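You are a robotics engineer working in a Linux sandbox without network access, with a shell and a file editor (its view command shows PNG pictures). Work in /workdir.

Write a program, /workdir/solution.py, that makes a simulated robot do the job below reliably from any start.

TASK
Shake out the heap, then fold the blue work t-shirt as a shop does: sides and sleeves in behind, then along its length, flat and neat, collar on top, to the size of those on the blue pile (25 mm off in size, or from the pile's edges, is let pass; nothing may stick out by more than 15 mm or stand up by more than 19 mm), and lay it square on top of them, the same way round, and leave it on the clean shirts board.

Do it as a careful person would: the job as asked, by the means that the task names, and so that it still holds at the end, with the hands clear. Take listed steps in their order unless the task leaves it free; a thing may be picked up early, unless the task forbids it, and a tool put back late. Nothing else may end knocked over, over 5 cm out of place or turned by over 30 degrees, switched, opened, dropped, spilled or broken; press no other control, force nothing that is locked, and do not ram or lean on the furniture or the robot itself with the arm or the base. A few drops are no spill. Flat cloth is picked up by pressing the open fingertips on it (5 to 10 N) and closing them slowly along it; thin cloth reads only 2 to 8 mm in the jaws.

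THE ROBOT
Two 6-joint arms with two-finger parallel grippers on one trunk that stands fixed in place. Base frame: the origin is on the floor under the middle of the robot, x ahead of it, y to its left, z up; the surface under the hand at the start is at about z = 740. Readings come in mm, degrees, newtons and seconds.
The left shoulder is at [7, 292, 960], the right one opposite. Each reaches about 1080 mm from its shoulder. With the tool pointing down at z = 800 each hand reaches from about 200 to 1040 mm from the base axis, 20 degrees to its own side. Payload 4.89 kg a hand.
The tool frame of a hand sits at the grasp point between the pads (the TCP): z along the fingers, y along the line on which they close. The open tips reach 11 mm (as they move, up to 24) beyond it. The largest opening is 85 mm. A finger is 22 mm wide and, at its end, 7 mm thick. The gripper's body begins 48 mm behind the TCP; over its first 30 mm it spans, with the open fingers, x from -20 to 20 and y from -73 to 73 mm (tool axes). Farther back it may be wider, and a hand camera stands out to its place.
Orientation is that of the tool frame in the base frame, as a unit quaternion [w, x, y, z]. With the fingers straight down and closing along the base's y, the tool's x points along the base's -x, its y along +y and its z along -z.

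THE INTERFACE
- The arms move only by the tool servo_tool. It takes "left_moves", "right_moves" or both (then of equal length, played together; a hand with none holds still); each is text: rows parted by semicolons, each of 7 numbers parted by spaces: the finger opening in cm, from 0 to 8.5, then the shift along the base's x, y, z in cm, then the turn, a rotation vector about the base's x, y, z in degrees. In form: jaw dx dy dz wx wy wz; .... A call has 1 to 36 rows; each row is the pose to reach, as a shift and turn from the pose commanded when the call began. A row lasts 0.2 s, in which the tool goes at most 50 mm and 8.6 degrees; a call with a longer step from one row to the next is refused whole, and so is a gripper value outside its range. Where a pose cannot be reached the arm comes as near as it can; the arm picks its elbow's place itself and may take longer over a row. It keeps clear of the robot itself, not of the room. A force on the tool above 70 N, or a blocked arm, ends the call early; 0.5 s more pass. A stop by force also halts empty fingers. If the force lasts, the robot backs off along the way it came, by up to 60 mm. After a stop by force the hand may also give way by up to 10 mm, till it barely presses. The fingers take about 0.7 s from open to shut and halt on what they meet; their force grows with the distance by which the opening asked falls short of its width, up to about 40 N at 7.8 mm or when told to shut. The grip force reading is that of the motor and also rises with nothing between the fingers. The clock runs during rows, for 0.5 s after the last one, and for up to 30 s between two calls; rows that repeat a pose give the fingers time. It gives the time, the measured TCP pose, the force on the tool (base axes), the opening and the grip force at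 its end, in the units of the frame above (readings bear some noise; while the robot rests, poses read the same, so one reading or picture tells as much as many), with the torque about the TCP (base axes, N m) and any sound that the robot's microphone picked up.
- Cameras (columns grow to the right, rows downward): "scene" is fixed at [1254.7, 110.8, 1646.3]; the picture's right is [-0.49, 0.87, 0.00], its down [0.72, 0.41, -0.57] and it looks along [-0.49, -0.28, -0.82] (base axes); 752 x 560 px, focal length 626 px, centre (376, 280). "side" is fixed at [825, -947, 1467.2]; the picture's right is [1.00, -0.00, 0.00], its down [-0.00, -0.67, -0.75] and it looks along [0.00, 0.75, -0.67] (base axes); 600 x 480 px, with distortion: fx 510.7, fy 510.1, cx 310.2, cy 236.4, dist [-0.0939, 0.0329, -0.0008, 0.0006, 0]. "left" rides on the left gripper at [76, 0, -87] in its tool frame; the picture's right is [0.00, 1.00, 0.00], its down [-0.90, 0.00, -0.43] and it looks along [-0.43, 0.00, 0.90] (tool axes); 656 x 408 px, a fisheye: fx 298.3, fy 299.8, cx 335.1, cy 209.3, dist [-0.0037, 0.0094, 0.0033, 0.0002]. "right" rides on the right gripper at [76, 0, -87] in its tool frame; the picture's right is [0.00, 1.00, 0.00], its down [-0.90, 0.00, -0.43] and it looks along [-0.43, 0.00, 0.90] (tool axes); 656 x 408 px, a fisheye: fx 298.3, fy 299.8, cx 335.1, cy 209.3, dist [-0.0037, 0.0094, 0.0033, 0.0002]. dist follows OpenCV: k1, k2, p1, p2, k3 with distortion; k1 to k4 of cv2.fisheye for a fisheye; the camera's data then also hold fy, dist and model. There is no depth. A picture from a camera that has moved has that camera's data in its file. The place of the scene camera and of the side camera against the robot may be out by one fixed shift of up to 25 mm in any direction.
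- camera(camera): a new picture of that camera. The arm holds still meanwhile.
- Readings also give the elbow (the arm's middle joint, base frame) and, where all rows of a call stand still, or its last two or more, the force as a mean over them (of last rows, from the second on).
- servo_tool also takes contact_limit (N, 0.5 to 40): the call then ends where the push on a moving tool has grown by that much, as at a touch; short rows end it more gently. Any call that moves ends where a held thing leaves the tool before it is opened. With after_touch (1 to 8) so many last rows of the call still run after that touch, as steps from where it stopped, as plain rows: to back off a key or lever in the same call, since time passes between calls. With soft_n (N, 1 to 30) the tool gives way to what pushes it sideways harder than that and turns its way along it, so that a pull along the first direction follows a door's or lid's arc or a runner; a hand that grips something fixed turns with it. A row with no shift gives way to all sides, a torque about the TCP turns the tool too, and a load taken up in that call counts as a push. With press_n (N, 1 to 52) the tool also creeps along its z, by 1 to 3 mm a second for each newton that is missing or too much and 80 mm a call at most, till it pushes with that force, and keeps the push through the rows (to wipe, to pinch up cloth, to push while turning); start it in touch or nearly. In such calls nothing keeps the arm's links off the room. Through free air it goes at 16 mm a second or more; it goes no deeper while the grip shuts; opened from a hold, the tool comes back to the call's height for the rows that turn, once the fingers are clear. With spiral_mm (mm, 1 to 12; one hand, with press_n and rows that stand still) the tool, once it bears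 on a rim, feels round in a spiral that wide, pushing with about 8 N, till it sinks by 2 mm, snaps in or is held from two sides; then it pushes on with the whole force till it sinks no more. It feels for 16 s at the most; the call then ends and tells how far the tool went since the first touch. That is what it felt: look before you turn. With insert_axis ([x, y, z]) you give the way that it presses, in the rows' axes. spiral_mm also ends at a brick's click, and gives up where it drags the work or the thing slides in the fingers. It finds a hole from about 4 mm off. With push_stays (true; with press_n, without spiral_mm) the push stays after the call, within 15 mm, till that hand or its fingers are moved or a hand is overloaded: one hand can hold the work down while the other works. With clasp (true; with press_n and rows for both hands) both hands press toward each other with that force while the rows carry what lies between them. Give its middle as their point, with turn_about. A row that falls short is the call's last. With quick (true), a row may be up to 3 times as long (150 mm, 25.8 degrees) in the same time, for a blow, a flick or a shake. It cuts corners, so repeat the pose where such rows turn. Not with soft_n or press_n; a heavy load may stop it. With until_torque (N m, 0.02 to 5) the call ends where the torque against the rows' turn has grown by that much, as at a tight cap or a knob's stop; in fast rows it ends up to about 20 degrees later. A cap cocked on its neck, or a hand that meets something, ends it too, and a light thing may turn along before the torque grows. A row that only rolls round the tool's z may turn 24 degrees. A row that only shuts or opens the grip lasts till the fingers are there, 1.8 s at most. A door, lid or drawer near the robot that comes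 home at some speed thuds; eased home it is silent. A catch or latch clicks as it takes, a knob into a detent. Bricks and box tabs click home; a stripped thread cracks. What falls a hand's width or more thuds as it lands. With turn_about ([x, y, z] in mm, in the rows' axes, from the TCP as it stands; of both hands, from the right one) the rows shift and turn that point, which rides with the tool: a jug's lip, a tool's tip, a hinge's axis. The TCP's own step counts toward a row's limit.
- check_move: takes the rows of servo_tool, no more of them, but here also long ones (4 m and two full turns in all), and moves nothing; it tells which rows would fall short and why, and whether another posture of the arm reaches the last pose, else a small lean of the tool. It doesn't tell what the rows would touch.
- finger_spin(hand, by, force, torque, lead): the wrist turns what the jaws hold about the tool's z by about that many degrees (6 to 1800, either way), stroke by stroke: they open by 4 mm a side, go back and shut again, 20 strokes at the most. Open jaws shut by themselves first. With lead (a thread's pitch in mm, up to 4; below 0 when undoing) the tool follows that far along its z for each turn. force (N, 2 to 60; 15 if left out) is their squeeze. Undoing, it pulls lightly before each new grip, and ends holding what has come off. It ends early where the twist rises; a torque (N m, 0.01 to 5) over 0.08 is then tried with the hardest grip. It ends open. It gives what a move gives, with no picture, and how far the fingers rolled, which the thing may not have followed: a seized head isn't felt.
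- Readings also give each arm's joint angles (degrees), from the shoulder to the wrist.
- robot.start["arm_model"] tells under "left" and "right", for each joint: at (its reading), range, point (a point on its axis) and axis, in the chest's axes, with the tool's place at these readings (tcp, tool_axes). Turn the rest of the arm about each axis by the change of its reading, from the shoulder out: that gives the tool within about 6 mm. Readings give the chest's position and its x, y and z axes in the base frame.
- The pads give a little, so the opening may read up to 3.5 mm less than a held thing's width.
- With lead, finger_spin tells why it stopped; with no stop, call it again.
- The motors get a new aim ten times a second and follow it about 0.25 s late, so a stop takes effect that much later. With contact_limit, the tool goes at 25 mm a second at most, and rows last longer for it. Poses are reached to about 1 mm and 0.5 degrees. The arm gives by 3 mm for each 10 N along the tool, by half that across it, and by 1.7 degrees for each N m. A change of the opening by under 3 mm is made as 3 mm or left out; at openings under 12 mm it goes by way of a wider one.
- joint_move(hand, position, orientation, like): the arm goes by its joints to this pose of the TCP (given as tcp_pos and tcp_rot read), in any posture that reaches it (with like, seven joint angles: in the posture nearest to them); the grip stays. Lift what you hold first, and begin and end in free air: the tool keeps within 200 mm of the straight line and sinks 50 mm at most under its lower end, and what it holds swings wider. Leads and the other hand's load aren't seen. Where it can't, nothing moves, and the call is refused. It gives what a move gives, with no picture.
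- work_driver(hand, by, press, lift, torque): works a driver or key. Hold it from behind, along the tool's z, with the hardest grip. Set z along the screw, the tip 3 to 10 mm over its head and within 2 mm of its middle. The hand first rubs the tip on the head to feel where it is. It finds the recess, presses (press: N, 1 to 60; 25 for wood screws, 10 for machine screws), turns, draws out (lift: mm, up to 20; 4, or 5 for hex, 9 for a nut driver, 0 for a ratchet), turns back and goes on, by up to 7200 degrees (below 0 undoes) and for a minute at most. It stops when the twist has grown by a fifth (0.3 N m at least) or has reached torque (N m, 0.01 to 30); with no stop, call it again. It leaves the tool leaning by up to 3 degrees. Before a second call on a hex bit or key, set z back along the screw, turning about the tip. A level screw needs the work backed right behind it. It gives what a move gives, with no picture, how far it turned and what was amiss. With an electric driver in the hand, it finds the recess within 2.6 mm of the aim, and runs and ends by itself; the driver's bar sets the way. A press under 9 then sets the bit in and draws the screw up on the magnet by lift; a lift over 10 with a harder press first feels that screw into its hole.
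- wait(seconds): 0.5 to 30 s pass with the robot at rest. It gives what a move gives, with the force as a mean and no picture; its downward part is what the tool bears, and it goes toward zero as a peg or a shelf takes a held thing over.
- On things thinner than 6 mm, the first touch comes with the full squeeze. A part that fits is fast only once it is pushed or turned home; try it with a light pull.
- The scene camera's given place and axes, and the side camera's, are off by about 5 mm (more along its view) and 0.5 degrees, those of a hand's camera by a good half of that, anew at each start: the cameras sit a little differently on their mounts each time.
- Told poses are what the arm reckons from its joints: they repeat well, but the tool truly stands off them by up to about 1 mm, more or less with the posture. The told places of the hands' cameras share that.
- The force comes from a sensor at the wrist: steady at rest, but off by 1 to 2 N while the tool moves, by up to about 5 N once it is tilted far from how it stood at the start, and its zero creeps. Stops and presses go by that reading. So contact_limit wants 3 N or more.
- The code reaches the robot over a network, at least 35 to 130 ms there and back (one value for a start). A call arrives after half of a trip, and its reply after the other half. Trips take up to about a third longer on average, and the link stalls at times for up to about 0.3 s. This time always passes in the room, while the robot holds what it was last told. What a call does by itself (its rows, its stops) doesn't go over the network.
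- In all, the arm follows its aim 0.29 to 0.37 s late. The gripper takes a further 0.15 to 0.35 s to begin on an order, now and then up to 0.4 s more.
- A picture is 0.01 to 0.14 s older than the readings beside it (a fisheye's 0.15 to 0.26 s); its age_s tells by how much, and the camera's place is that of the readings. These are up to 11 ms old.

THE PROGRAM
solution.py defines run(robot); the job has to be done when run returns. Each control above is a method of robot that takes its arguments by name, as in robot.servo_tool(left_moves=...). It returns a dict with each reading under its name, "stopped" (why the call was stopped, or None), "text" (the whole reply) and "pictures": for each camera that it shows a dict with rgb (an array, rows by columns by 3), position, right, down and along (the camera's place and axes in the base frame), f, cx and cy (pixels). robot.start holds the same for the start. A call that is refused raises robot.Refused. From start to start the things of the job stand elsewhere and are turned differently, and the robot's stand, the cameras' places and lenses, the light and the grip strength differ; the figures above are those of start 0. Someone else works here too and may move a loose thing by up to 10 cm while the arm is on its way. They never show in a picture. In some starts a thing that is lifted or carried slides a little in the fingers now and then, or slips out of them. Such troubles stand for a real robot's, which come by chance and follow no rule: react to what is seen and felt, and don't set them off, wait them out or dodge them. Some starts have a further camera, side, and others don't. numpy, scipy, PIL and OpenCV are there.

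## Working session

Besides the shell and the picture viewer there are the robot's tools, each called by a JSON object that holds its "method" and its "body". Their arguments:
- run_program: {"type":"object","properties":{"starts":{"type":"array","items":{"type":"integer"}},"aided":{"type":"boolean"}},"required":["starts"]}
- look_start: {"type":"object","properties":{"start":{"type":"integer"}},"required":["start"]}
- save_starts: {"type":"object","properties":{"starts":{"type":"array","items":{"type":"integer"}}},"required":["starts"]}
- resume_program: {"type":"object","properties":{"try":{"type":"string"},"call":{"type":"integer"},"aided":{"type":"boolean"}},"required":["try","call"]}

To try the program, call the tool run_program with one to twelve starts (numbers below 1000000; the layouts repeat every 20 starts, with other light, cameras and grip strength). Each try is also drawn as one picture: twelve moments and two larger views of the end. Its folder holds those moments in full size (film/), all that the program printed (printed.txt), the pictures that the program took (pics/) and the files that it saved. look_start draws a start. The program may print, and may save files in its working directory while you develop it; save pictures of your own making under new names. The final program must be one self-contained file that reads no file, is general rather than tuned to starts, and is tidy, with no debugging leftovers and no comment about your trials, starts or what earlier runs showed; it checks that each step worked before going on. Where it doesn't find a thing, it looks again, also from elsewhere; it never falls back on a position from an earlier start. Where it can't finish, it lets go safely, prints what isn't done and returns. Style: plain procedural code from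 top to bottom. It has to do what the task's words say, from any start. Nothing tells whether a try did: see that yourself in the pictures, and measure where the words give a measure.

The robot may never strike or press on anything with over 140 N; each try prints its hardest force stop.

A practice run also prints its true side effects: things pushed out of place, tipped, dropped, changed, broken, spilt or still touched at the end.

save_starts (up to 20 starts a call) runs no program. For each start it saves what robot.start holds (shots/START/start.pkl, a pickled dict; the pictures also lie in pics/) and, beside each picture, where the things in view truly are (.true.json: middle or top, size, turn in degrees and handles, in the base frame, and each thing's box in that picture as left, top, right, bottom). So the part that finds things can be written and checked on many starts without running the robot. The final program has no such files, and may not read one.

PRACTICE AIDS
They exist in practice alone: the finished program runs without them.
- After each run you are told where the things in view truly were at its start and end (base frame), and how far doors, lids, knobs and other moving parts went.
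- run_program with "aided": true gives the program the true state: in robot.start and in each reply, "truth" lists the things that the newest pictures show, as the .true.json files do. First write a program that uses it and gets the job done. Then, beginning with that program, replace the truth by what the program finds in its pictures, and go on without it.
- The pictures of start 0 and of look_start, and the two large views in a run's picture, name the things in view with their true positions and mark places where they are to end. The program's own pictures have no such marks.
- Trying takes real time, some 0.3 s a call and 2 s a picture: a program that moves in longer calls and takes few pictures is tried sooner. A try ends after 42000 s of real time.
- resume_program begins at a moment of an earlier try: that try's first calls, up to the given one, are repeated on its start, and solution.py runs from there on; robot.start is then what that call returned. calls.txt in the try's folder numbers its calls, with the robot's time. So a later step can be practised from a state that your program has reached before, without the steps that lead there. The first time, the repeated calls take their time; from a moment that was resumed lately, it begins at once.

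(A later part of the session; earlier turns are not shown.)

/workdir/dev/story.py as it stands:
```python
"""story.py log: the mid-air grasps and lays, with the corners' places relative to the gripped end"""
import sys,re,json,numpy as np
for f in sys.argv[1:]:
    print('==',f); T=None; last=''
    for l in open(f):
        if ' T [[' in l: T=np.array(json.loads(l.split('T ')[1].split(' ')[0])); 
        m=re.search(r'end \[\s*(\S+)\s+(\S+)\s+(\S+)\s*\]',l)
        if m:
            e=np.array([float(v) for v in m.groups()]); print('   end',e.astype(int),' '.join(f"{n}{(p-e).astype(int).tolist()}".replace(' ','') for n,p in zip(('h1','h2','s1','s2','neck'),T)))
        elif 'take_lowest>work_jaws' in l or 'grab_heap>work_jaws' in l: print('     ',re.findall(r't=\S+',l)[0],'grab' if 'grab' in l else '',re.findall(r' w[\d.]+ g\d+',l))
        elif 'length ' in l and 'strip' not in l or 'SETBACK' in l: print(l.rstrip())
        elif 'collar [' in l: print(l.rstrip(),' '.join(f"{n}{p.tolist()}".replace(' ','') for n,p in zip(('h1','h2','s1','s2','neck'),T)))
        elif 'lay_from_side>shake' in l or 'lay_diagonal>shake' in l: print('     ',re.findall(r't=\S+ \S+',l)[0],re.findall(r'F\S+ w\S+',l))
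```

```bash
cd /workdir; cut -c1-215 runs/013_start224/log.txt | grep -v '   T \[' | sed -e 's/\[ *\([0-9]*\)s t=/[\1 /' | awk '{print substr($0,1,190)}' | head -150; ls runs/013_start224
```

```text
      013_start224 {'real': 10440.0, 'wide': 70, 'h': 75, 'taper': 50, 'stages': 1} 14:42:38
  1 [5 2.2] survey>move {'quick': True} l:[560,480,440,0,20,0] F[-1.3,0.4,-0.4] w85.2 g0 r:[560,-150,460,0,18,0] F[-0.9,0.7,0.6] w85.2 g0
  2 photo right
  3 [12 4.5] measure_pile>over_pile>move {'quick': True} l:[560,480,440,0,20,0] F[-0.6,0.9,0.0] w85.2 g0 r:[792,-399,400,90,0,0] F[-1.2,0.7,-0.2] w85.2 g0
  4 photo right
  5 [17 6.1] measure_pile>over_pile>move {'quick': True} l:[560,480,440,0,20,0] F[-1.0,0.8,-0.1] w85.2 g0 r:[900,-399,401,90,10,0] F[-0.8,0.5,0.1] w85.2 g0
  6 photo right
      pile 40.0 [ 933.3 -384.8] 13.2 363 283
      pile 40.0 [ 934.5 -384.8] 14.0 369 283
      pile 33.744358727776685 [ 935.6 -384.1] 13.5 369 287
      pile 33.744358727776685 [ 934.8 -383.5] 14.0 372 287
      pile 38.03867817283049 [ 934.6 -383.1] 13.3 369 284
      edge 590.0 top 50.03867817283049 clear -178.23011880994503
  7 [25 9.0] grab_heap>see_shirt>move {'quick': True} l:[610,521,440,0,20,0] F[-1.0,1.0,0.2] w85.2 g0 r:[610,60,440,0,20,0] F[-1.5,-0.1,1.5] w85.2 g0
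  8 photo left
  9 photo right
 10 [71 11.7] shake_out>grab_heap>move {'quick': True} l:[610,520,440,0,20,0] F[-0.8,0.5,-0.1] w85.2 g0 r:[830,40,75,31,0,0] F[-0.8,-0.4,1.1] w40.4 g0
 11 [296 15.0] shake_out>grab_heap>work_jaws  l:[610,520,440,0,20,0] F[-0.7,0.4,0.1] w85.2 g0 r:[830,41,75,31,0,0] F[-0.4,-0.4,0.5] w4.4 g45
 12 [385 16.5] shake_out>move {'quick': True} l:[610,520,440,0,20,0] F[-0.5,0.6,-0.1] w85.2 g0 r:[830,41,294,31,9,5] F[-1.3,0.9,-1.3] w4.4 g45
 13 [499 19.1] take_diagonal>take_lowest>move {'quick': True} l:[695,170,310,-48,60,-67] F[3.5,-2.0,1.2] w85.2 g0 r:[650,-100,731,45,29,16] F[-0.9,1.3,-1.1] w4.4 g44
 14 [651 22.2] take_diagonal>take_lowest>shake {'quick': True} l:[695,170,310,-48,60,-67] F[3.9,-1.5,0.9] w85.2 g0 r:[651,-100,731,45,29,16] F[-1.6,0.4,-0.9] w4.4 g44
 15 [734 23.9] take_diagonal>take_lowest>move {'quick': True} l:[695,100,311,-48,60,-67] F[4.4,-1.5,0.9] w85.2 g0 r:[650,-100,730,45,29,16] F[-1.2,0.7,-0.6] w4.4 g46
 16 photo left
 17 [888 26.1] take_diagonal>take_lowest>move {'quick': True} l:[444,-9,344,-35,74,-51] F[3.4,-1.1,1.5] w85.2 g0 r:[650,-100,730,45,29,16] F[-1.6,0.8,-0.4] w4.4 g45
 18 photo left
      end [ 579. -140. 1036.] share 1.05
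 19 [1032 28.1] take_diagonal>take_lowest>move  l:[596,-151,319,-35,74,-51] F[2.8,-1.3,1.1] w85.2 g0 r:[650,-100,730,45,29,16] F[-1.8,0.4,-0.2] w4.4 g45
 20 photo left
 21 [1314 31.3] take_diagonal>take_lowest>work_jaws  l:[596,-151,319,-35,74,-51] F[2.4,-1.4,1.4] w2.4 g13 r:[650,-100,730,45,29,16] F[-1.6,0.3,0.0] w4.4 g45
      length 417
 22 [1630 34.2] take_diagonal>hand_over>move {'quick': True} l:[649,101,639,-45,15,-8] F[0.7,0.4,-1.0] w2.4 g14 r:[650,-163,494,60,0,0] F[-1.1,-0.3,-1.4] w4.0 g45
 23 [1896 36.7] take_diagonal>hand_over>let_go  l:[649,101,639,-45,15,-8] F[0.8,0.7,-2.1] w2.4 g13 r:[650,-162,564,60,0,0] F[-1.4,0.2,-1.2] w84.8 g0
 24 [2042 39.2] take_diagonal>take_lowest>move {'quick': True} l:[650,100,930,-45,60,-33] F[1.5,-0.5,-1.7] w2.4 g13 r:[695,-171,240,48,60,67] F[-0.8,0.5,1.9] w84.8 g0
 25 [2248 42.3] take_diagonal>take_lowest>shake {'quick': True} l:[650,100,930,-45,60,-33] F[1.2,-0.8,-1.9] w2.4 g13 r:[694,-170,241,48,60,67] F[-1.7,0.3,1.6] w84.8 g0
 26 [2332 44.5] take_diagonal>take_lowest>move {'quick': True} l:[650,100,931,-45,60,-33] F[1.1,-0.8,-1.7] w2.4 g13 r:[696,-100,240,48,60,67] F[-1.0,0.1,1.7] w84.8 g0
 27 photo right
 28 [2418 46.7] take_diagonal>take_lowest>move {'quick': True} l:[650,100,931,-45,60,-33] F[1.0,-0.4,-0.9] w2.4 g13 r:[446,9,279,35,74,52] F[-1.0,0.1,1.7] w84.8 g0
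 29 photo right
      end [598.  10. 947.] share 0.84
 30 [2542 48.7] take_diagonal>take_lowest>move  l:[650,100,931,-45,60,-33] F[1.2,-0.7,-0.6] w2.4 g13 r:[614,22,229,35,74,52] F[-1.6,1.0,1.6] w84.8 g0
 31 photo right
 32 [2760 52.6] take_diagonal>take_lowest>work_jaws  l:[650,99,931,-45,60,-33] F[1.3,-0.7,-0.5] w2.4 g14 r:[615,22,230,35,74,52] F[-2.0,0.4,2.0] w4.0 g45
      length 706
 33 [3026 56.7] shake_out>lay_diagonal>move {'quick': True} l:[630,592,540,-90,0,0] F[-0.3,-0.1,-0.1] w2.4 g13 r:[630,-91,540,90,0,0] F[-1.3,1.0,-0.4] w4.0 g45
 34 [3211 59.9] shake_out>lay_diagonal>shake {'quick': True} l:[630,591,540,-90,0,0] F[-0.5,0.0,-0.5] w2.4 g13 r:[630,-90,540,90,0,0] F[-0.7,0.7,-1.2] w4.0 g45
 35 photo scene
 36 [3490 63.9] shake_out>lay_diagonal>move  l:[995,591,46,-90,8,2] F[-1.0,0.9,0.3] w2.4 g13 r:[995,-90,46,90,17,6] F[-1.0,0.3,0.7] w4.0 g45
 37 [3643 66.0] shake_out>lay_diagonal>let_go  l:[989,590,90,-90,9,2] F[-0.7,0.3,-0.4] w40.4 g0 r:[994,-90,46,90,17,6] F[-1.1,0.5,0.5] w4.0 g45
 38 [3839 68.8] shake_out>see_shirt>move {'quick': True} l:[610,380,440,0,20,0] F[-0.5,0.8,-0.4] w85.2 g0 r:[994,-90,46,90,17,6] F[-1.5,0.4,0.3] w4.0 g45
 39 photo left
      collar [668. 455. -39.] error 0.96
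 40 [4002 71.5] shake_out>pinch>move {'quick': True} l:[616,253,3,-39,0,0] F[0.7,0.3,2.3] w36.4 g1 r:[994,-90,46,90,17,6] F[-0.9,0.4,0.4] w4.0 g45
 41 [4172 75.0] shake_out>pinch>work_jaws {'press_n': 7} l:[616,253,4,-39,0,0] F[0.7,1.0,5.0] w2.8 g45 r:[994,-90,46,90,17,6] F[-0.9,0.3,0.2] w4.0 g45
 42 [4281 76.7] shake_out>pinch  l:[616,253,5,-39,0,0] F[-0.1,0.6,1.5] w2.8 g45 r:[994,-90,46,90,17,6] F[-0.8,0.5,0.5] w4.0 g45
 43 [4426 80.2] spread_face_up>lay_from_side>move {'quick': True} l:[588,493,591,-90,0,-1] F[-0.1,-5.0,-0.8] w2.8 g44 r:[590,-89,591,90,2,2] F[-1.3,5.6,-1.6] w4.0 g45
 44 [4494 82.5] spread_face_up>lay_from_side>shake {'quick': True} l:[588,493,591,-90,0,-1] F[0.0,-5.5,-1.0] w2.8 g44 r:[590,-88,590,90,2,2] F[-0.8,6.1,-0.7] w4.0 g45
 45 photo scene
 46 [4707 87.9] spread_face_up>lay_from_side>move  l:[1016,495,32,-90,10,1] F[0.1,-4.3,0.0] w2.8 g45 r:[1057,-89,31,90,34,11] F[-1.9,6.5,1.5] w4.0 g45
 47 [4802 90.6] spread_face_up>lay_from_side>let_go  l:[1008,496,73,-90,10,1] F[-0.2,0.4,-0.7] w39.6 g0 r:[1033,-100,66,90,34,11] F[-1.9,1.0,0.5] w40.0 g0
 48 [4811 93.3] spread_face_up>see_shirt>move {'quick': True} l:[609,450,441,0,20,0] F[-0.5,0.4,0.0] w85.2 g0 r:[611,20,440,0,20,0] F[-1.3,0.3,1.5] w85.2 g0
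 49 photo left
 50 photo right
      collar [882. 562. -90.] error 2.31
      hem corner [ 698. -118.] [ 693. -117.] hem 3 side 96 from collar 704 flaw 12
 51 [4848 96.1] spread_face_up>pinch>move {'quick': True} l:[693,491,3,-90,0,0] F[0.1,0.4,0.7] w36.4 g0 r:[715,-96,3,90,0,0] F[-0.1,-0.7,1.5] w36.0 g0
 52 [5088 100.9] spread_face_up>pinch>work_jaws {'press_n': 7} l:[693,491,2,-90,0,0] F[-0.5,0.0,7.2] w2.8 g45 r:[715,-96,3,90,0,0] F[-2.5,1.2,8.0] w2.8 g44
 53 [5179 102.6] spread_face_up>pinch  l:[693,491,3,-90,0,0] F[0.4,0.0,1.6] w2.8 g45 r:[715,-96,4,90,0,0] F[-0.8,0.2,0.9] w2.8 g44
 54 [5327 105.5] spread_face_up>lay_from_side>move {'quick': True} l:[589,514,589,-90,0,0] F[0.6,-0.6,-0.7] w2.8 g45 r:[590,-91,589,90,2,2] F[-1.2,1.1,-1.0] w2.8 g43
 55 [5417 107.8] spread_face_up>lay_from_side>shake {'quick': True} l:[589,514,589,-90,0,0] F[-0.1,-0.5,-0.6] w2.8 g45 r:[590,-90,589,90,2,1] F[-1.2,0.2,-0.6] w2.8 g44
 56 photo scene
 57 [5618 113.2] spread_face_up>lay_from_side>move  l:[1015,514,31,-90,10,1] F[-0.8,0.5,0.5] w2.8 g45 r:[1057,-90,31,90,34,11] F[-1.1,0.7,1.2] w2.8 g43
 58 [5675 115.3] spread_face_up>lay_from_side>let_go  l:[1007,513,74,-90,10,1] F[-0.3,0.9,0.0] w40.8 g0 r:[1032,-99,67,90,34,11] F[-1.2,1.0,0.7] w39.6 g0
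 59 [5681 118.1] spread_face_up>see_shirt>move {'quick': True} l:[610,450,441,0,20,0] F[-0.6,0.5,-0.5] w85.2 g0 r:[610,20,441,0,20,0] F[-0.5,0.7,0.5] w85.2 g0
 60 photo left
 61 photo right
      collar [864. 563. -88.] error 1.72
      hem corner [ 655. -130.] [ 654. -130.] hem 4 side 94 from collar 724 flaw 2
      g span 622
 62 [5703 120.9] fold_sides>pinch>move {'quick': True} l:[724,513,3,-88,0,0] F[0.2,0.6,0.2] w35.6 g0 r:[772,-104,3,94,0,0] F[-1.0,0.1,0.9] w36.0 g0
 63 [5865 125.8] fold_sides>pinch>work_jaws {'press_n': 7} l:[725,514,2,-87,0,0] F[-1.3,-0.4,8.3] w3.2 g45 r:[772,-104,3,94,0,0] F[-1.7,-0.3,8.1] w2.8 g44
 64 [5921 127.5] fold_sides>pinch  l:[725,514,3,-88,0,0] F[0.1,0.4,2.9] w3.2 g44 r:[771,-104,4,94,0,0] F[-0.2,-0.2,1.5] w2.8 g45
 65 [6042 132.3] fold_sides>move  l:[722,674,529,-97,5,2] F[-0.1,-0.4,-0.8] w3.2 g45 r:[573,66,529,83,3,3] F[-1.1,0.5,-0.9] w2.8 g44
 66 photo scene
 67 photo side
 68 [6249 139.3] fold_sides>move  l:[670,681,17,-97,45,-6] F[0.2,0.2,0.2] w3.2 g45 r:[619,61,15,83,45,-5] F[-2.6,1.6,1.9] w2.4 g45
 69 [6293 141.2] fold_sides>let_go  l:[638,685,48,-97,45,-6] F[0.0,0.1,-0.5] w24.0 g0 r:[587,64,47,83,45,-5] F[-1.4,1.0,1.8] w23.6 g0
 70 [6298 143.6] measure_strip>see_shirt>move {'quick': True} l:[610,581,440,0,20,0] F[-0.9,0.6,0.0] w85.2 g0 r:[610,190,440,0,20,0] F[-1.6,0.5,0.5] w85.2 g0
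 71 photo left
 72 photo right
      collar [802. 712. -93.] error 3.0
      strip near [132, 131, 129, 130, 128, 127, 125, 123, 122, 120, 121, 119, 117, 118, 116, 119, 118, 119, 120, 118, 118, 117, 118, 116, 114, 115, 115, 114, 115, 116, 116, 115, 116, 116, 11
 73 [6308 147.3] study>move {'quick': True} l:[610,580,440,0,20,0] F[-0.6,0.7,0.0] w85.2 g0 r:[611,-449,440,0,20,0] F[-1.5,0.8,0.7] w85.2 g0
 74 photo scene
 75 photo side
 76 [6315 149.7] study>move {'quick': True} l:[723,532,250,-90,0,0] F[-0.1,0.3,0.5] w85.2 g0 r:[611,-450,440,0,20,0] F[-1.4,0.5,1.5] w85.2 g0
 77 photo left
 78 [6320 151.3] study>move {'quick': True} l:[843,532,251,-90,0,0] F[-0.1,0.5,-0.2] w85.2 g0 r:[611,-449,440,0,20,0] F[-1.0,0.7,1.2] w85.2 g0
 79 photo left
 80 [6325 152.9] study>move {'quick': True} l:[783,652,250,-90,0,0] F[0.5,0.3,0.1] w85.2 g0 r:[611,-449,440,0,20,0] F[-1.7,1.0,0.2] w85.2 g0
 81 photo left
 82 [6331 154.9] study>move {'quick': True} l:[782,412,250,-90,0,0] F[0.3,0.7,0.2] w85.2 g0 r:[611,-450,440,0,20,0] F[-1.4,0.9,0.1] w85.2 g0
 83 photo left
 84 [6337 157.1] look_at_pile>over_pile>move {'quick': True} l:[610,401,440,0,20,0] F[-0.2,-0.5,-0.5] w85.2 g0 r:[900,-373,400,90,10,1] F[-0.5,0.2,0.5] w85.2 g0
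 85 photo right
      pile 38.03867817283049 [ 934.3 -385.2] 14.0 369 284
      shift [ 934. -385.   14.] [ 798. -236.   60.] 0 61 {'left': 20.125, 'right': 0.0}
 86 [6351 161.5] bring_board>shift_board>move {'quick': True} l:[840,-227,64,-76,16,-22] F[1.8,0.7,-0.4] w0.0 g32 r:[925,-571,63,104,-2,8] F[-0.8,0.4,-0.2] w0.0 g36
 87 [6359 164.7] bring_board>shift_board {'contact_limit': 8} l:[839,-227,5,-76,16,-22] F[1.7,0.2,-0.8] w0.0 g30 r:[925,-570,3,104,-2,8] F[-0.3,-0.5,0.0] w0.0 g36
 88 [6373 167.4] bring_board>shift_board {'press_n': 13, 'clasp': True} l:[846,-247,8,-76,16,-22] F[-1.2,7.7,5.0] w0.0 g32 r:[919,-552,2,104,-2,7] F[1.8,-11.7,-1.8] w0.0 g36
 89 [6400 171.7] bring_board>shift_board {'turn_about': [14.077883990718306, 170.01945579710116, 0.0]} l:[641,-203,9,-30,27,-4] F[-6.2,3.8,9.2] w0.0 g31 r:[910,-361,3,150,-6,3] F[9.7,-6.7,-3
 90 [6407 173.7] bring_board>shift_board>move  l:[623,-192,174,-30,27,-4] F[-0.9,-0.1,-1.0] w0.0 g32 r:[926,-369,172,150,-3,4] F[-0.7,-0.2,-0.4] w0.0 g36
 91 [6414 176.6] look_at_pile>over_pile>move {'quick': True} l:[610,400,440,0,20,0] F[0.3,0.1,-0.5] w85.2 g0 r:[778,-226,401,90,0,0] F[-0.7,-0.4,0.3] w85.2 g0
 92 photo right
      pile 38.03867817283049 [ 801.6 -234.4] 59.0 369 286
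      shift [ 802. -234.   59.] [ 705. -199.   83.] 1 63 {'left': 5.2109375, 'right': 0.0}
 93 [6423 179.4] bring_board>shift_board>move {'quick': True} l:[866,-4,63,-121,-4,-12] F[1.7,-0.2,0.0] w0.0 g32 r:[638,-386,62,59,4,7] F[-0.8,0.6,-0.1] w0.0 g36
 94 [6431 182.5] bring_board>shift_board {'contact_limit': 8} l:[866,-5,2,-121,-4,-12] F[0.5,0.4,0.0] w0.0 g32 r:[637,-385,2,59,4,7] F[-0.5,0.5,0.0] w0.0 g36
 95 [6441 185.3] bring_board>shift_board {'press_n': 13, 'clasp': True} l:[858,-18,3,-121,-4,-11] F[6.6,10.5,-0.6] w0.0 g35 r:[646,-371,2,59,4,6] F[-9.1,-11.6,1.7] w0.0 g35
 96 [6455 187.8] bring_board>shift_board {'turn_about': [157.11683641956358, 138.81154616410666, 0.0]} l:[670,20,3,-96,1,-12] F[5.2,14.3,-0.6] w0.0 g35 r:[621,-389,2,83,1,7] F[-2.3,-12.6,0.0
 97 [6463 189.9] bring_board>shift_board>move  l:[670,37,173,-96,1,-13] F[1.5,0.0,-1.1] w0.0 g32 r:[619,-405,172,83,1,8] F[-0.6,0.3,-0.1] w0.0 g35
 98 [6468 192.4] look_at_pile>over_pile>move {'quick': True} l:[610,400,440,0,20,0] F[-1.2,0.6,-0.1] w84.8 g0 r:[685,-189,400,90,0,0] F[-1.7,-0.6,-0.3] w85.2 g0
 99 photo right
      pile 38.03867817283049 [ 708.2 -201.3] 83.7 368 287
100 [6476 194.7] nudge_board>move {'quick': True} l:[610,400,440,0,20,0] F[0.1,0.5,-0.2] w84.8 g0 r:[685,-415,65,84,1,8] F[-0.1,-0.2,0.0] w0.0 g32
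101 [6492 196.8] nudge_board>move  l:[610,400,440,0,20,0] F[-0.4,0.6,-0.5] w84.8 g0 r:[689,-374,3,83,1,8] F[-0.8,-3.7,0.9] w0.0 g32
102 [6497 198.7] nudge_board>move  l:[610,400,440,0,20,0] F[-0.9,0.4,0.1] w84.8 g0 r:[688,-385,172,83,1,8] F[-1.4,0.3,-0.4] w0.0 g32
103 [6503 200.7] look_at_pile>over_pile>move {'quick': True} l:[610,400,440,0,20,0] F[-0.8,0.3,-0.1] w84.8 g0 r:[688,-191,400,90,0,0] F[-0.5,-0.3,0.1] w85.2 g0
104 photo right
      pile 38.03867817283049 [ 708.6 -177. ] 83.0 367 287
105 [6530 203.9] fold_onto_pile>pinch>move {'quick': True} l:[887,330,4,-6,-8,1] F[0.6,-0.2,0.9] w36.4 g0 r:[671,354,8,12,22,5] F[-1.8,0.5,4.3] w35.6 g0
106 [6680 208.6] fold_onto_pile>pinch>work_jaws {'press_n': 7} l:[886,330,3,-6,-8,1] F[1.0,1.3,6.9] w4.4 g44 r:[671,354,8,12,22,5] F[-0.3,0.0,6.9] w2.4 g45
107 [6732 210.3] fold_onto_pile>pinch  l:[886,330,4,-6,-8,1] F[0.7,0.0,3.4] w4.4 g43 r:[671,355,10,12,22,5] F[-1.2,0.5,2.1] w2.4 g45
108 photo left
109 photo right
110 [6821 213.6] fold_onto_pile>move  l:[850,29,74,-8,-5,0] F[-0.1,0.6,0.2] w4.4 g43 r:[634,59,74,11,9,14] F[-0.2,0.6,-0.9] w2.4 g45
111 photo scene
112 photo side
113 [6911 216.4] fold_onto_pile>move  l:[831,-131,120,-9,8,-7] F[0.4,0.8,-0.2] w4.0 g43 r:[615,-96,120,10,5,14] F[-0.5,0.4,0.0] w2.4 g45
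114 photo scene
115 photo side
116 [7041 219.2] fold_onto_pile>move  l:[802,-368,77,-10,35,-37] F[1.5,1.3,0.3] w4.0 g43 r:[588,-331,76,9,2,14] F[-0.1,1.1,0.2] w2.4 g44
117 photo scene
118 photo side
119 photo scene
120 photo side
121 [7140 221.4] fold_onto_pile>let_go  l:[778,-344,105,-10,35,-37] F[2.8,-0.8,-0.6] w30.0 g0 r:[586,-342,120,9,1,14] F[-0.3,0.7,-0.6] w30.4 g0
122 [7157 222.5] fold_onto_pile>move  l:[778,-344,174,-10,35,-37] F[2.3,-0.6,-0.8] w30.0 g0 r:[586,-342,190,9,1,14] F[-0.1,-0.1,-0.3] w30.4 g0
123 [7163 225.8] study>move {'quick': True} l:[610,450,441,0,20,0] F[-0.6,-0.1,-0.5] w84.8 g0 r:[586,-342,200,9,1,14] F[-0.1,0.4,-0.6] w30.4 g0
124 photo scene
125 photo side
calls.txt
film
film.png
log.txt
map01_002.png
map02_006.png
map03_006.png
map04_006.png
map05_006.png
map06_006.png
map07_009.png
map12_039.png
map13_050.png
map14_061.png
map15_072.png
map16_085.png
map17_092.png
map18_099.png
map19_104.png
map20_145.png
pics
printed.txt
solution.py
tip08_016.png
tip09_018.png
tip10_027.png
tip11_029.png
```

```bash
cd /workdir; python3 dev/story.py runs/013_*/log.txt | cut -c1-200; for d in runs/013_*; do echo $d $(ls $d/map*.png | xargs -n1 basename | tail -n +7 | tr '\n' ' '); done
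```

```text
== runs/013_start220/log.txt
      t=14.6] grab [' w85.3 g0', ' w4.3 g41']
   end [ 599 -160 1031] h1[81,127,141] h2[30,143,113] s1[7,-8,-3] s2[114,118,58] neck[83,19,63]
      t=30.4]  [' w2.4 g41', ' w4.3 g41']
      length 424
   end [558  46 946] h1[-11,-3,-3] h2[52,-4,206] s1[88,55,697] s2[126,44,52] neck[105,-63,387]
      t=54.0]  [' w2.4 g41', ' w5.6 g8']
      length 707
      t=60.0] shake_out>lay_diagonal>shake ['F[-0.4,-0.3,-1.1] w2.4', 'F[-0.8,1.5,-0.4] w5.6']
      collar [698. 451. -35.] error 6.18 h1[978,-113,808] h2[781,157,741] s1[988,630,744] s2[623,87,741] neck[711,414,741]
   end [731 150 978] h1[-26,-128,228] h2[3,0,-3] s1[-121,-38,23] s2[-96,-64,686] neck[-149,-81,331]
      t=102.4]  [' w4.1 g33', ' w2.0 g12']
      length 681
      t=107.4] shake_out>lay_diagonal>shake ['F[-0.5,-0.6,-0.8] w3.6', 'F[-1.0,0.8,0.1] w2.0']
      collar [684. 514. -57.] error 4.14 h1[668,201,753] h2[995,-87,756] s1[641,166,741] s2[988,578,767] neck[661,490,743]
   end [ 743   99 1054] h1[5,17,1] h2[5,-69,219] s1[-84,-22,622] s2[-83,68,72] neck[-166,13,369]
      t=155.0]  [' w7.6 g10', ' w3.6 g14']
      length 605
      t=159.7] shake_out>lay_diagonal>shake ['F[-0.4,-0.7,-1.2] w7.1', 'F[-0.8,1.5,-0.5] w3.2']
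      collar [740. 482. -45.] error 2.44 h1[991,-112,783] h2[958,57,760] s1[992,456,755] s2[618,127,741] neck[750,479,742]
      t=187.8] spread_face_up>lay_from_side>shake ['F[-0.5,-1.0,-0.9] w3.2', 'F[-0.9,1.9,0.3] w3.2']
      collar [869. 557. -92.] error 2.68 h1[1058,-116,754] h2[655,-119,742] s1[578,420,666] s2[902,403,749] neck[863,547,742]
      t=216.0] spread_face_up>lay_from_side>shake ['F[-0.5,-0.8,-1.0] w3.6', 'F[-0.1,1.1,-1.0] w6.4']
      collar [865. 565. -88.] error 2.04 h1[651,-114,742] h2[1057,-103,749] s1[885,439,747] s2[581,414,668] neck[867,555,742]
      collar [802. 719. -93.] error 2.6 h1[681,55,755] h2[795,57,742] s1[756,555,741] s2[846,586,758] neck[803,707,742]
== runs/013_start221/log.txt
      t=14.5] grab [' w85.0 g0', ' w3.9 g26']
   end [ 586 -110 1054] h1[40,-37,110] h2[76,-8,99] s1[166,2,25] s2[2,1,4] neck[139,93,63]
      t=31.9]  [' w2.3 g26', ' w3.9 g26']
      length 398
   end [606 129 922] h1[58,-29,227] h2[-12,2,0] s1[130,-25,100] s2[50,-28,734] neck[91,42,430]
      t=55.7]  [' w2.3 g26', ' w2.7 g10']
      length 727
      t=60.9] shake_out>lay_diagonal>shake ['F[-0.1,-5.9,-0.6] w2.3', 'F[0.1,5.4,-1.6] w2.7']
      collar [ 912. -116.   64.] error 4.25 h1[743,171,742] h2[983,-112,796] s1[822,-59,741] s2[988,411,752] neck[888,294,742]
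   end [673  54 967] h1[-26,54,675] h2[-89,38,323] s1[-14,-22,-4] s2[-26,-13,205] neck[18,67,70]
      t=103.0]  [' w5.5 g18', ' w2.7 g9']
      length 684
      t=108.2] shake_out>lay_diagonal>shake ['F[-0.2,-0.4,-0.7] w5.5', 'F[0.5,0.3,-1.7] w2.7']
      collar [701.  -8.  45.] error 0.8 h1[986,607,758] h2[696,316,757] s1[989,-119,829] s2[634,354,746] neck[711,11,742]
   end [755  69 993] h1[-141,29,204] h2[9,-5,-6] s1[-126,-77,85] s2[-101,17,652] neck[-137,77,416]
      t=150.3]  [' w4.7 g24', ' w2.3 g26']
      length 667
      t=155.6] shake_out>lay_diagonal>shake ['F[-0.1,-0.5,-0.2] w4.3', 'F[0.3,1.1,-1.6] w2.3']
      collar [714. 488. -46.] error 1.64 h1[684,189,742] h2[996,-119,785] s1[604,131,741] s2[999,560,753] neck[725,477,742]
      t=183.1] spread_face_up>lay_from_side>shake ['F[0.2,-0.3,-0.4] w3.9', 'F[0.6,1.2,-2.1] w2.3']
      collar [862. 558. -91.] error 2.15 h1[627,-124,755] h2[1100,-105,752] s1[890,409,746] s2[580,409,656] neck[858,543,742]
      collar [798. 734. -91.] error 1.81 h1[701,61,742] h2[709,106,742] s1[747,584,741] s2[851,575,760] neck[798,722,742]
== runs/013_start222/log.txt
      t=16.1] grab [' w85.3 g0', ' w4.4 g37']
   end [ 590 -145 1040] h1[105,109,136] h2[52,131,103] s1[1,-8,-5] s2[134,97,49] neck[89,-6,56]
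      t=34.4]  [' w2.4 g37', ' w4.4 g37']
      length 415
   end [604  87 941] h1[-6,-19,-6] h2[21,-79,220] s1[43,24,703] s2[74,-2,66] neck[116,-83,399]
      t=59.0]  [' w2.4 g37', ' w4.8 g6']
      length 707
      t=64.5] shake_out>lay_diagonal>shake ['F[-0.5,-0.5,-0.5] w2.4', 'F[0.3,0.7,-0.8] w4.8']
      collar [688. 461. -40.] error 0.82 h1[1006,-123,808] h2[756,171,742] s1[1010,628,759] s2[630,91,741] neck[694,451,742]
      t=91.5] spread_face_up>lay_from_side>shake ['F[0.1,-4.4,-0.7] w3.1', 'F[0.5,4.3,-1.5] w4.8']
      collar [909. 552. -94.] error 1.88 h1[1087,-118,760] h2[673,-104,745] s1[581,423,696] s2[928,380,750] neck[904,537,742]
      t=121.9] spread_face_up>lay_from_side>shake ['F[-0.2,-0.6,-1.0] w3.7', 'F[0.4,0.8,-1.4] w2.7']
      collar [881. 567. -87.] error 1.59 h1[644,-120,742] h2[1055,-109,747] s1[898,429,746] s2[575,408,679] neck[879,552,742]
      collar [803. 721. -92.] error 2.05 h1[702,37,742] h2[777,46,742] s1[752,570,741] s2[867,575,747] neck[802,705,742]
== runs/013_start223/log.txt
      t=15.5] grab [' w85.1 g0', ' w4.9 g33']
   end [ 588 -151 1037] h1[97,114,134] h2[50,133,106] s1[0,-6,-5] s2[131,102,52] neck[94,2,58]
      t=33.0]  [' w2.3 g33', ' w4.6 g33']
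      length 418
   end [595  40 942] h1[-8,-6,-4] h2[69,-33,220] s1[49,66,704] s2[73,56,61] neck[149,9,391]
      t=57.3]  [' w2.3 g33', ' w4.6 g33']
      length 708
      t=62.6] shake_out>lay_diagonal>shake ['F[0.2,-0.7,-1.3] w2.3', 'F[-0.9,1.3,-0.2] w4.6']
      collar [676. 456. -40.] error 0.97 h1[994,-117,787] h2[748,179,742] s1[1017,616,747] s2[624,90,741] neck[684,449,742]
      t=90.4] spread_face_up>lay_from_side>shake ['F[-0.3,-4.9,-0.7] w3.0', 'F[0.4,4.9,-0.9] w4.6']
      collar [908. 541. -96.] error 1.67 h1[1067,-116,755] h2[672,-107,746] s1[580,421,691] s2[919,361,751] neck[899,532,742]
      t=119.7] spread_face_up>lay_from_side>shake ['F[-0.2,-0.9,-0.3] w4.2', 'F[0.6,1.2,-0.1] w4.2']
      collar [874. 567. -87.] error 1.79 h1[630,-113,742] h2[1049,-101,747] s1[889,435,747] s2[576,414,672] neck[871,558,742]
      collar [790. 729. -90.] error 3.22 h1[717,65,742] h2[734,114,741] s1[755,575,741] s2[854,573,757] neck[789,723,745]
== runs/013_start224/log.txt
      t=15.0] grab [' w85.2 g0', ' w4.4 g45']
   end [ 579 -140 1036] h1[111,103,139] h2[60,110,106] s1[4,-9,-4] s2[139,88,53] neck[98,-16,60]
      t=31.3]  [' w2.4 g13', ' w4.4 g45']
      length 417
   end [598  10 947] h1[-13,-2,-8] h2[23,-26,215] s1[53,104,704] s2[61,77,55] neck[140,31,383]
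      t=52.6]  [' w2.4 g14', ' w4.0 g45']
      length 706
      t=59.9] shake_out>lay_diagonal>shake ['F[-0.5,0.0,-0.5] w2.4', 'F[-0.7,0.7,-1.2] w4.0']
      collar [668. 455. -39.] error 0.96 h1[996,-123,801] h2[781,165,742] s1[1010,621,749] s2[622,88,741] neck[676,446,742]
      t=82.5] spread_face_up>lay_from_side>shake ['F[0.0,-5.5,-1.0] w2.8', 'F[-0.8,6.1,-0.7] w4.0']
      collar [882. 562. -90.] error 2.31 h1[1056,-106,759] h2[690,-115,745] s1[580,409,685] s2[920,396,745] neck[877,550,742]
      t=107.8] spread_face_up>lay_from_side>shake ['F[-0.1,-0.5,-0.6] w2.8', 'F[-1.2,0.2,-0.6] w2.8']
      collar [864. 563. -88.] error 1.72 h1[650,-128,745] h2[1054,-97,747] s1[891,436,749] s2[578,401,666] neck[861,552,742]
      collar [802. 712. -93.] error 3.0 h1[726,39,749] h2[750,52,742] s1[740,555,741] s2[868,578,751] neck[797,699,742]
== runs/013_start225/log.txt
      t=14.6] grab [' w85.0 g0', ' w4.9 g19']
   end [ 591  -93 1062] h1[28,-57,100] h2[66,-20,91] s1[162,20,24] s2[1,7,0] neck[114,74,65]
== runs/013_start226/log.txt
      t=15.5] grab [' w85.2 g0', ' w4.8 g26']
      SETBACK a camera's view is blocked
      t=44.9] grab [' w85.2 g0', ' w4.8 g16']
      SETBACK a camera's view is blocked
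      t=79.3] grab [' w85.2 g0', ' w4.0 g25']
      SETBACK a camera's view is blocked
      t=115.0] grab [' w85.2 g0', ' w3.6 g9']
      SETBACK a camera's view is blocked
== runs/013_start228/log.txt
      t=13.4] grab [' w85.2 g0', ' w4.0 g36']
   end [ 602  -62 1065] h1[18,-51,91] h2[60,-69,94] s1[128,-80,42] s2[-3,12,3] neck[167,-27,80]
== runs/013_start229/log.txt
      t=15.3] grab [' w85.2 g0', ' w4.8 g25']
   end [ 609 -172 1069] h1[83,0,124] h2[118,38,158] s1[11,151,2] s2[-2,5,3] neck[16,97,37]
      t=32.2]  [' w2.8 g25', ' w4.4 g25']
      length 388
   end [564  58 945] h1[152,-7,210] h2[-1,-4,-1] s1[117,96,155] s2[78,44,701] neck[30,69,518]
      t=58.3]  [' w2.8 g25', ' w2.8 g25']
      length 706
      t=63.6] shake_out>lay_diagonal>shake ['F[-0.9,-0.2,-1.5] w2.8', 'F[-0.3,0.6,-0.2] w2.8']
      collar [792. 519. -52.] error 1.46 h1[686,169,757] h2[987,-111,807] s1[642,185,741] s2[989,610,761] neck[802,508,742]
      t=91.2] spread_face_up>lay_from_side>shake ['F[-0.6,-0.9,-1.2] w2.4', 'F[-0.5,1.1,-0.4] w2.8']
      collar [862. 544. -85.] error 1.9 h1[950,331,764] h2[1044,-105,742] s1[898,413,746] s2[575,384,727] neck[861,530,742]
      SETBACK the hem has no clear corner
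      t=120.7] grab [' w85.2 g0', ' w0.0 g20']
      t=125.8] grab [' w85.2 g0', ' w0.0 g20']
      SETBACK a place is out of the right hand's reach
      t=145.8] grab [' w85.2 g0', ' w0.0 g19']
      t=149.9] grab [' w85.2 g0', ' w0.0 g20']
      SETBACK a place is out of the right hand's reach
      t=169.9] grab [' w85.2 g0', ' w0.0 g18']
      t=174.1] grab [' w85.2 g0', ' w0.0 g20']
      SETBACK a place is out of the right hand's reach
== runs/013_start230/log.txt
      t=16.4] grab [' w85.2 g0', ' w4.4 g36']
   end [ 595 -151 1037] h1[104,116,138] h2[49,142,103] s1[-5,-9,-10] s2[134,99,52] neck[95,-2,57]
      t=34.3]  [' w2.4 g36', ' w4.4 g36']
      length 418
   end [595  51 951] h1[-4,-11,-10] h2[50,-55,222] s1[53,48,692] s2[85,42,58] neck[141,-27,386]
      t=59.4]  [' w2.4 g36', ' w4.0 g36']
      length 700
      t=65.8] shake_out>lay_diagonal>shake ['F[-0.1,-0.6,-1.3] w2.4', 'F[0.4,0.7,-1.3] w4.0']
      collar [682. 453. -38.] error 0.75 h1[1006,-128,801] h2[771,173,742] s1[1022,612,748] s2[624,86,741] neck[688,444,742]
      t=94.9] spread_face_up>lay_from_side>shake ['F[0.2,-5.6,-1.1] w2.4', 'F[0.5,5.6,-0.6] w4.0']
      collar [920. 536. -97.] error 1.59 h1[1069,-126,756] h2[689,-116,745] s1[579,415,702] s2[927,353,751] neck[911,522,742]
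      t=121.4] spread_face_up>lay_from_side>shake ['F[-0.1,-1.3,-1.4] w2.8', 'F[0.2,1.3,-0.5] w3.2']
      collar [884. 566. -86.] error 1.59 h1[643,-116,742] h2[1055,-106,748] s1[898,430,747] s2[577,406,682] neck[881,551,742]
      collar [805. 720. -92.] error 2.09 h1[708,38,742] h2[775,50,742] s1[757,582,741] s2[866,577,755] neck[799,705,742]
== runs/013_start231/log.txt
      t=16.4] grab [' w85.1 g0', ' w4.3 g34']
   end [ 576 -123 1046] h1[100,88,123] h2[56,68,92] s1[-21,-18,-7] s2[131,68,26] neck[74,-50,46]
      t=33.6]  [' w2.3 g34', ' w4.0 g35']
      length 407
   end [569  63 942] h1[-2,2,-1] h2[-7,46,222] s1[56,52,705] s2[68,-47,78] neck[128,73,403]
      t=57.4]  [' w2.3 g34', ' w3.6 g34']
      length 709
      t=63.4] shake_out>lay_diagonal>shake ['F[-0.2,-0.3,-0.3] w2.3', 'F[0.1,0.1,-0.4] w3.6']
      collar [668. 475. -41.] error 0.94 h1[988,-118,801] h2[873,82,746] s1[1023,615,747] s2[618,113,741] neck[678,468,742]
      t=90.9] spread_face_up>lay_from_side>shake ['F[0.1,-2.7,-0.5] w2.6', 'F[0.2,2.9,-0.3] w3.6']
      collar [872. 565. -91.] error 3.04 h1[1044,-102,751] h2[679,-113,743] s1[579,419,675] s2[920,408,745] neck[870,553,742]
      t=116.8] spread_face_up>lay_from_side>shake ['F[-0.2,-1.3,-0.7] w2.0', 'F[0.4,0.8,-0.5] w3.3']
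      collar [850. 558. -87.] error 1.17 h1[649,-137,745] h2[1062,-107,756] s1[898,422,746] s2[581,394,659] neck[854,548,742]
      collar [794. 724. -93.] error 3.09 h1[702,61,743] h2[718,88,742] s1[746,569,741] s2[846,572,756] neck[795,719,743]
== runs/013_start232/log.txt
      t=16.2] grab [' w85.3 g0', ' w3.9 g41']
   end [ 596 -158 1048] h1[103,110,124] h2[58,162,93] s1[-3,-1,-7] s2[134,89,44] neck[66,4,51]
      t=33.9]  [' w2.3 g41', ' w3.9 g41']
      length 408
   end [583  53 945] h1[-15,-3,-4] h2[62,-20,216] s1[59,52,699] s2[93,58,57] neck[146,-28,383]
      t=55.5]  [' w2.3 g41', ' w4.4 g41']
      length 705
      t=60.6] shake_out>lay_diagonal>shake ['F[-0.4,-0.3,-0.9] w2.3', 'F[0.7,0.7,-0.8] w4.4']
      collar [666. 454. -37.] error 1.16 h1[992,-120,801] h2[783,167,741] s1[997,627,747] s2[621,87,741] neck[670,447,742]
      t=82.7] spread_face_up>lay_from_side>shake ['F[0.0,-3.8,-1.2] w2.3', 'F[0.3,3.8,-0.4] w4.4']
      collar [901. 527. -92.] error 3.69 h1[1073,-113,750] h2[678,-106,744] s1[577,419,694] s2[942,372,745] neck[869,511,745]
      SETBACK the shirt did not lie down flat
      t=111.6] grab [' w85.3 g0', ' w0.0 g31']
      t=115.5] grab [' w85.3 g0', ' w0.0 g33']
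      t=123.1] grab [' w85.3 g0', ' w0.0 g27']
   end [ 592 -162  935] h1[22,-21,143] h2[24,-24,190] s1[19,30,169] s2[74,68,209] neck[52,127,250]
      t=153.7]  [' w3.1 g19', ' w2.3 g36']
      length 532
   end [678 125 992] h1[-67,-41,569] h2[-62,-47,521] s1[-42,-32,95] s2[6,7,114] neck[24,28,4]
      t=177.8]  [' w3.1 g19', ' w3.6 g6']
      length 659
      t=183.2] shake_out>lay_diagonal>shake ['F[0.0,-0.9,-0.9] w3.1', 'F[-0.1,0.6,-1.7] w3.6']
      collar [1029. -146.   52.] error 5.91 h1[920,431,767] h2[910,383,770] s1[961,26,798] s2[908,-21,757] neck[973,-111,746]
   end [ 638   68 1168] h1[45,89,228] h2[23,81,294] s1[67,-63,230] s2[-1,-3,6] neck[-76,-33,133]
      t=233.5]  [' w3.9 g40', ' w3.6 g40']
      length 481
   end [ 631 -127  991] h1[0,12,157] h2[16,-10,-2] s1[101,-49,283] s2[17,24,669] neck[68,64,593]
      t=253.5]  [' w2.9 g41', ' w3.6 g40']
      length 658
      t=258.9] shake_out>lay_diagonal>shake ['F[-0.2,-0.7,-0.8] w2.3', 'F[-0.2,0.9,-1.7] w3.1']
      collar [1047.   30. -158.] error 5.38 h1[685,354,744] h2[973,553,742] s1[744,153,741] s2[993,-99,781] neck[986,5,750]
   end [692 111 963] h1[-32,1,693] h2[-77,30,328] s1[-9,37,2] s2[-137,-72,190] neck[-50,-94,24]
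      t=299.0]  [' w2.9 g41', ' w2.9 g41']
      length 688
      t=304.5] shake_out>lay_diagonal>shake ['F[0.1,-0.6,-0.8] w2.9', 'F[0.0,1.5,-1.5] w2.9']
      collar [ 971. -125.   69.] error 5.84 h1[1000,587,741] h2[671,395,747] s1[905,-109,749] s2[928,108,810] neck[1021,-85,768]
   end [724  87 957] h1[-72,65,330] h2[-66,21,725] s1[-100,-87,211] s2[11,9,-1] neck[-156,-52,70]
      t=344.1]  [' w2.9 g41', ' w0.0 g31']
   end [720  89 955] h1[-69,63,332] h2[-62,19,728] s1[-76,-97,214] s2[12,11,0] neck[-173,-58,75]
      t=356.2]  [' w2.9 g41', ' w0.0 g33']
   end [702  65 956] h1[-50,87,331] h2[-44,44,726] s1[-72,-60,212] s2[52,9,0] neck[-139,-40,73]
      t=368.1]  [' w2.9 g41', ' w0.0 g33']
   end [697  59 953] h1[-44,92,334] h2[-39,48,729] s1[-70,-54,215] s2[48,19,1] neck[-137,-35,77]
      t=379.4]  [' w2.9 g41', ' w0.0 g32']
   end [696  57 952] h1[-43,95,335] h2[-37,51,730] s1[-69,-50,215] s2[47,23,2] neck[-134,-33,78]
      t=390.7]  [' w2.9 g41', ' w0.0 g32']
   end [700  60 955] h1[-49,92,333] h2[-42,49,728] s1[-74,-53,213] s2[42,20,0] neck[-139,-37,76]
      t=402.8]  [' w2.9 g41', ' w0.0 g33']
runs/013_start220 map07_009.png map12_039.png map15_060.png map19_083.png map20_094.png map21_105.png map22_116.png map23_129.png map24_136.png map25_143.png map26_148.png map27_216.png
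runs/013_start221 map07_009.png map12_039.png map15_060.png map18_081.png map19_092.png map20_103.png map21_116.png map22_123.png map23_130.png map24_137.png map25_142.png map26_180.png
runs/013_start222 map07_009.png map12_039.png map13_050.png map14_061.png map15_072.png map16_085.png map17_092.png map18_099.png map19_104.png
runs/013_start223 map07_009.png map12_039.png map13_050.png map14_061.png map15_072.png map16_085.png map17_092.png map18_099.png map19_104.png map20_164.png
runs/013_start224 map07_009.png map12_039.png map13_050.png map14_061.png map15_072.png map16_085.png map17_092.png map18_099.png map19_104.png map20_145.png
runs/013_start225 map07_009.png
runs/013_start226 map07_009.png map08_024.png map09_039.png map10_054.png
runs/013_start228 map07_009.png
runs/013_start229 map07_009.png map12_039.png map13_050.png map14_058.png map15_065.png map16_073.png map17_080.png map18_088.png map19_095.png
runs/013_start230 map07_009.png map12_039.png map13_050.png map14_061.png map15_072.png map16_085.png map17_092.png map18_099.png map19_104.png
runs/013_start231 map07_009.png map12_039.png map13_050.png map14_061.png map15_072.png map16_085.png map17_092.png map18_099.png map19_104.png map20_130.png map21_142.png
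runs/013_start232 map07_009.png map12_039.png map13_050.png map14_058.png map15_065.png map21_100.png map28_136.png map31_157.png
```

```bash
cd /workdir; cat dev/mont.py; python3 dev/mont.py v/a.png 3 620 0 runs/013_start2{20,21,22,29,31,32}/map12_039.png runs/013_start220/map15_060.png runs/013_start220/map19_083.png runs/013_start221/map15_060.png runs/013_start221/map18_081.png runs/013_start22{2,4,9}/map13_050.png runs/013_start23{1,2}/map13_050.png
```

```text
import sys,cv2,numpy as np,glob
def mont(files,out,cols=4,w=450,rot=False):
    ims=[]
    for f in files:
        im=cv2.imread(f) if isinstance(f,str) else f
        if rot: im=np.ascontiguousarray(np.rot90(im,rot))
        im=cv2.resize(im,(w,int(im.shape[0]*w/im.shape[1])),interpolation=cv2.INTER_AREA)
        if isinstance(f,str): cv2.putText(im,f.replace('runs/','').replace('pics/','').replace('film/','').replace('.png','').replace('_start','s'),(3,12),0,.42,(0,0,255),1)
        ims.append(im)
    H=max(i.shape[0] for i in ims); ims=[np.pad(i,((0,H-i.shape[0]),(0,0),(0,0))) for i in ims]
    while len(ims)%cols: ims.append(ims[0]*0)
    cv2.imwrite(out,np.vstack([np.hstack(ims[k:k+cols]) for k in range(0,len(ims),cols)]))
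if __name__=='__main__':
    mont(sys.argv[5:],sys.argv[1],int(sys.argv[2]),int(sys.argv[3]),int(sys.argv[4]))
```

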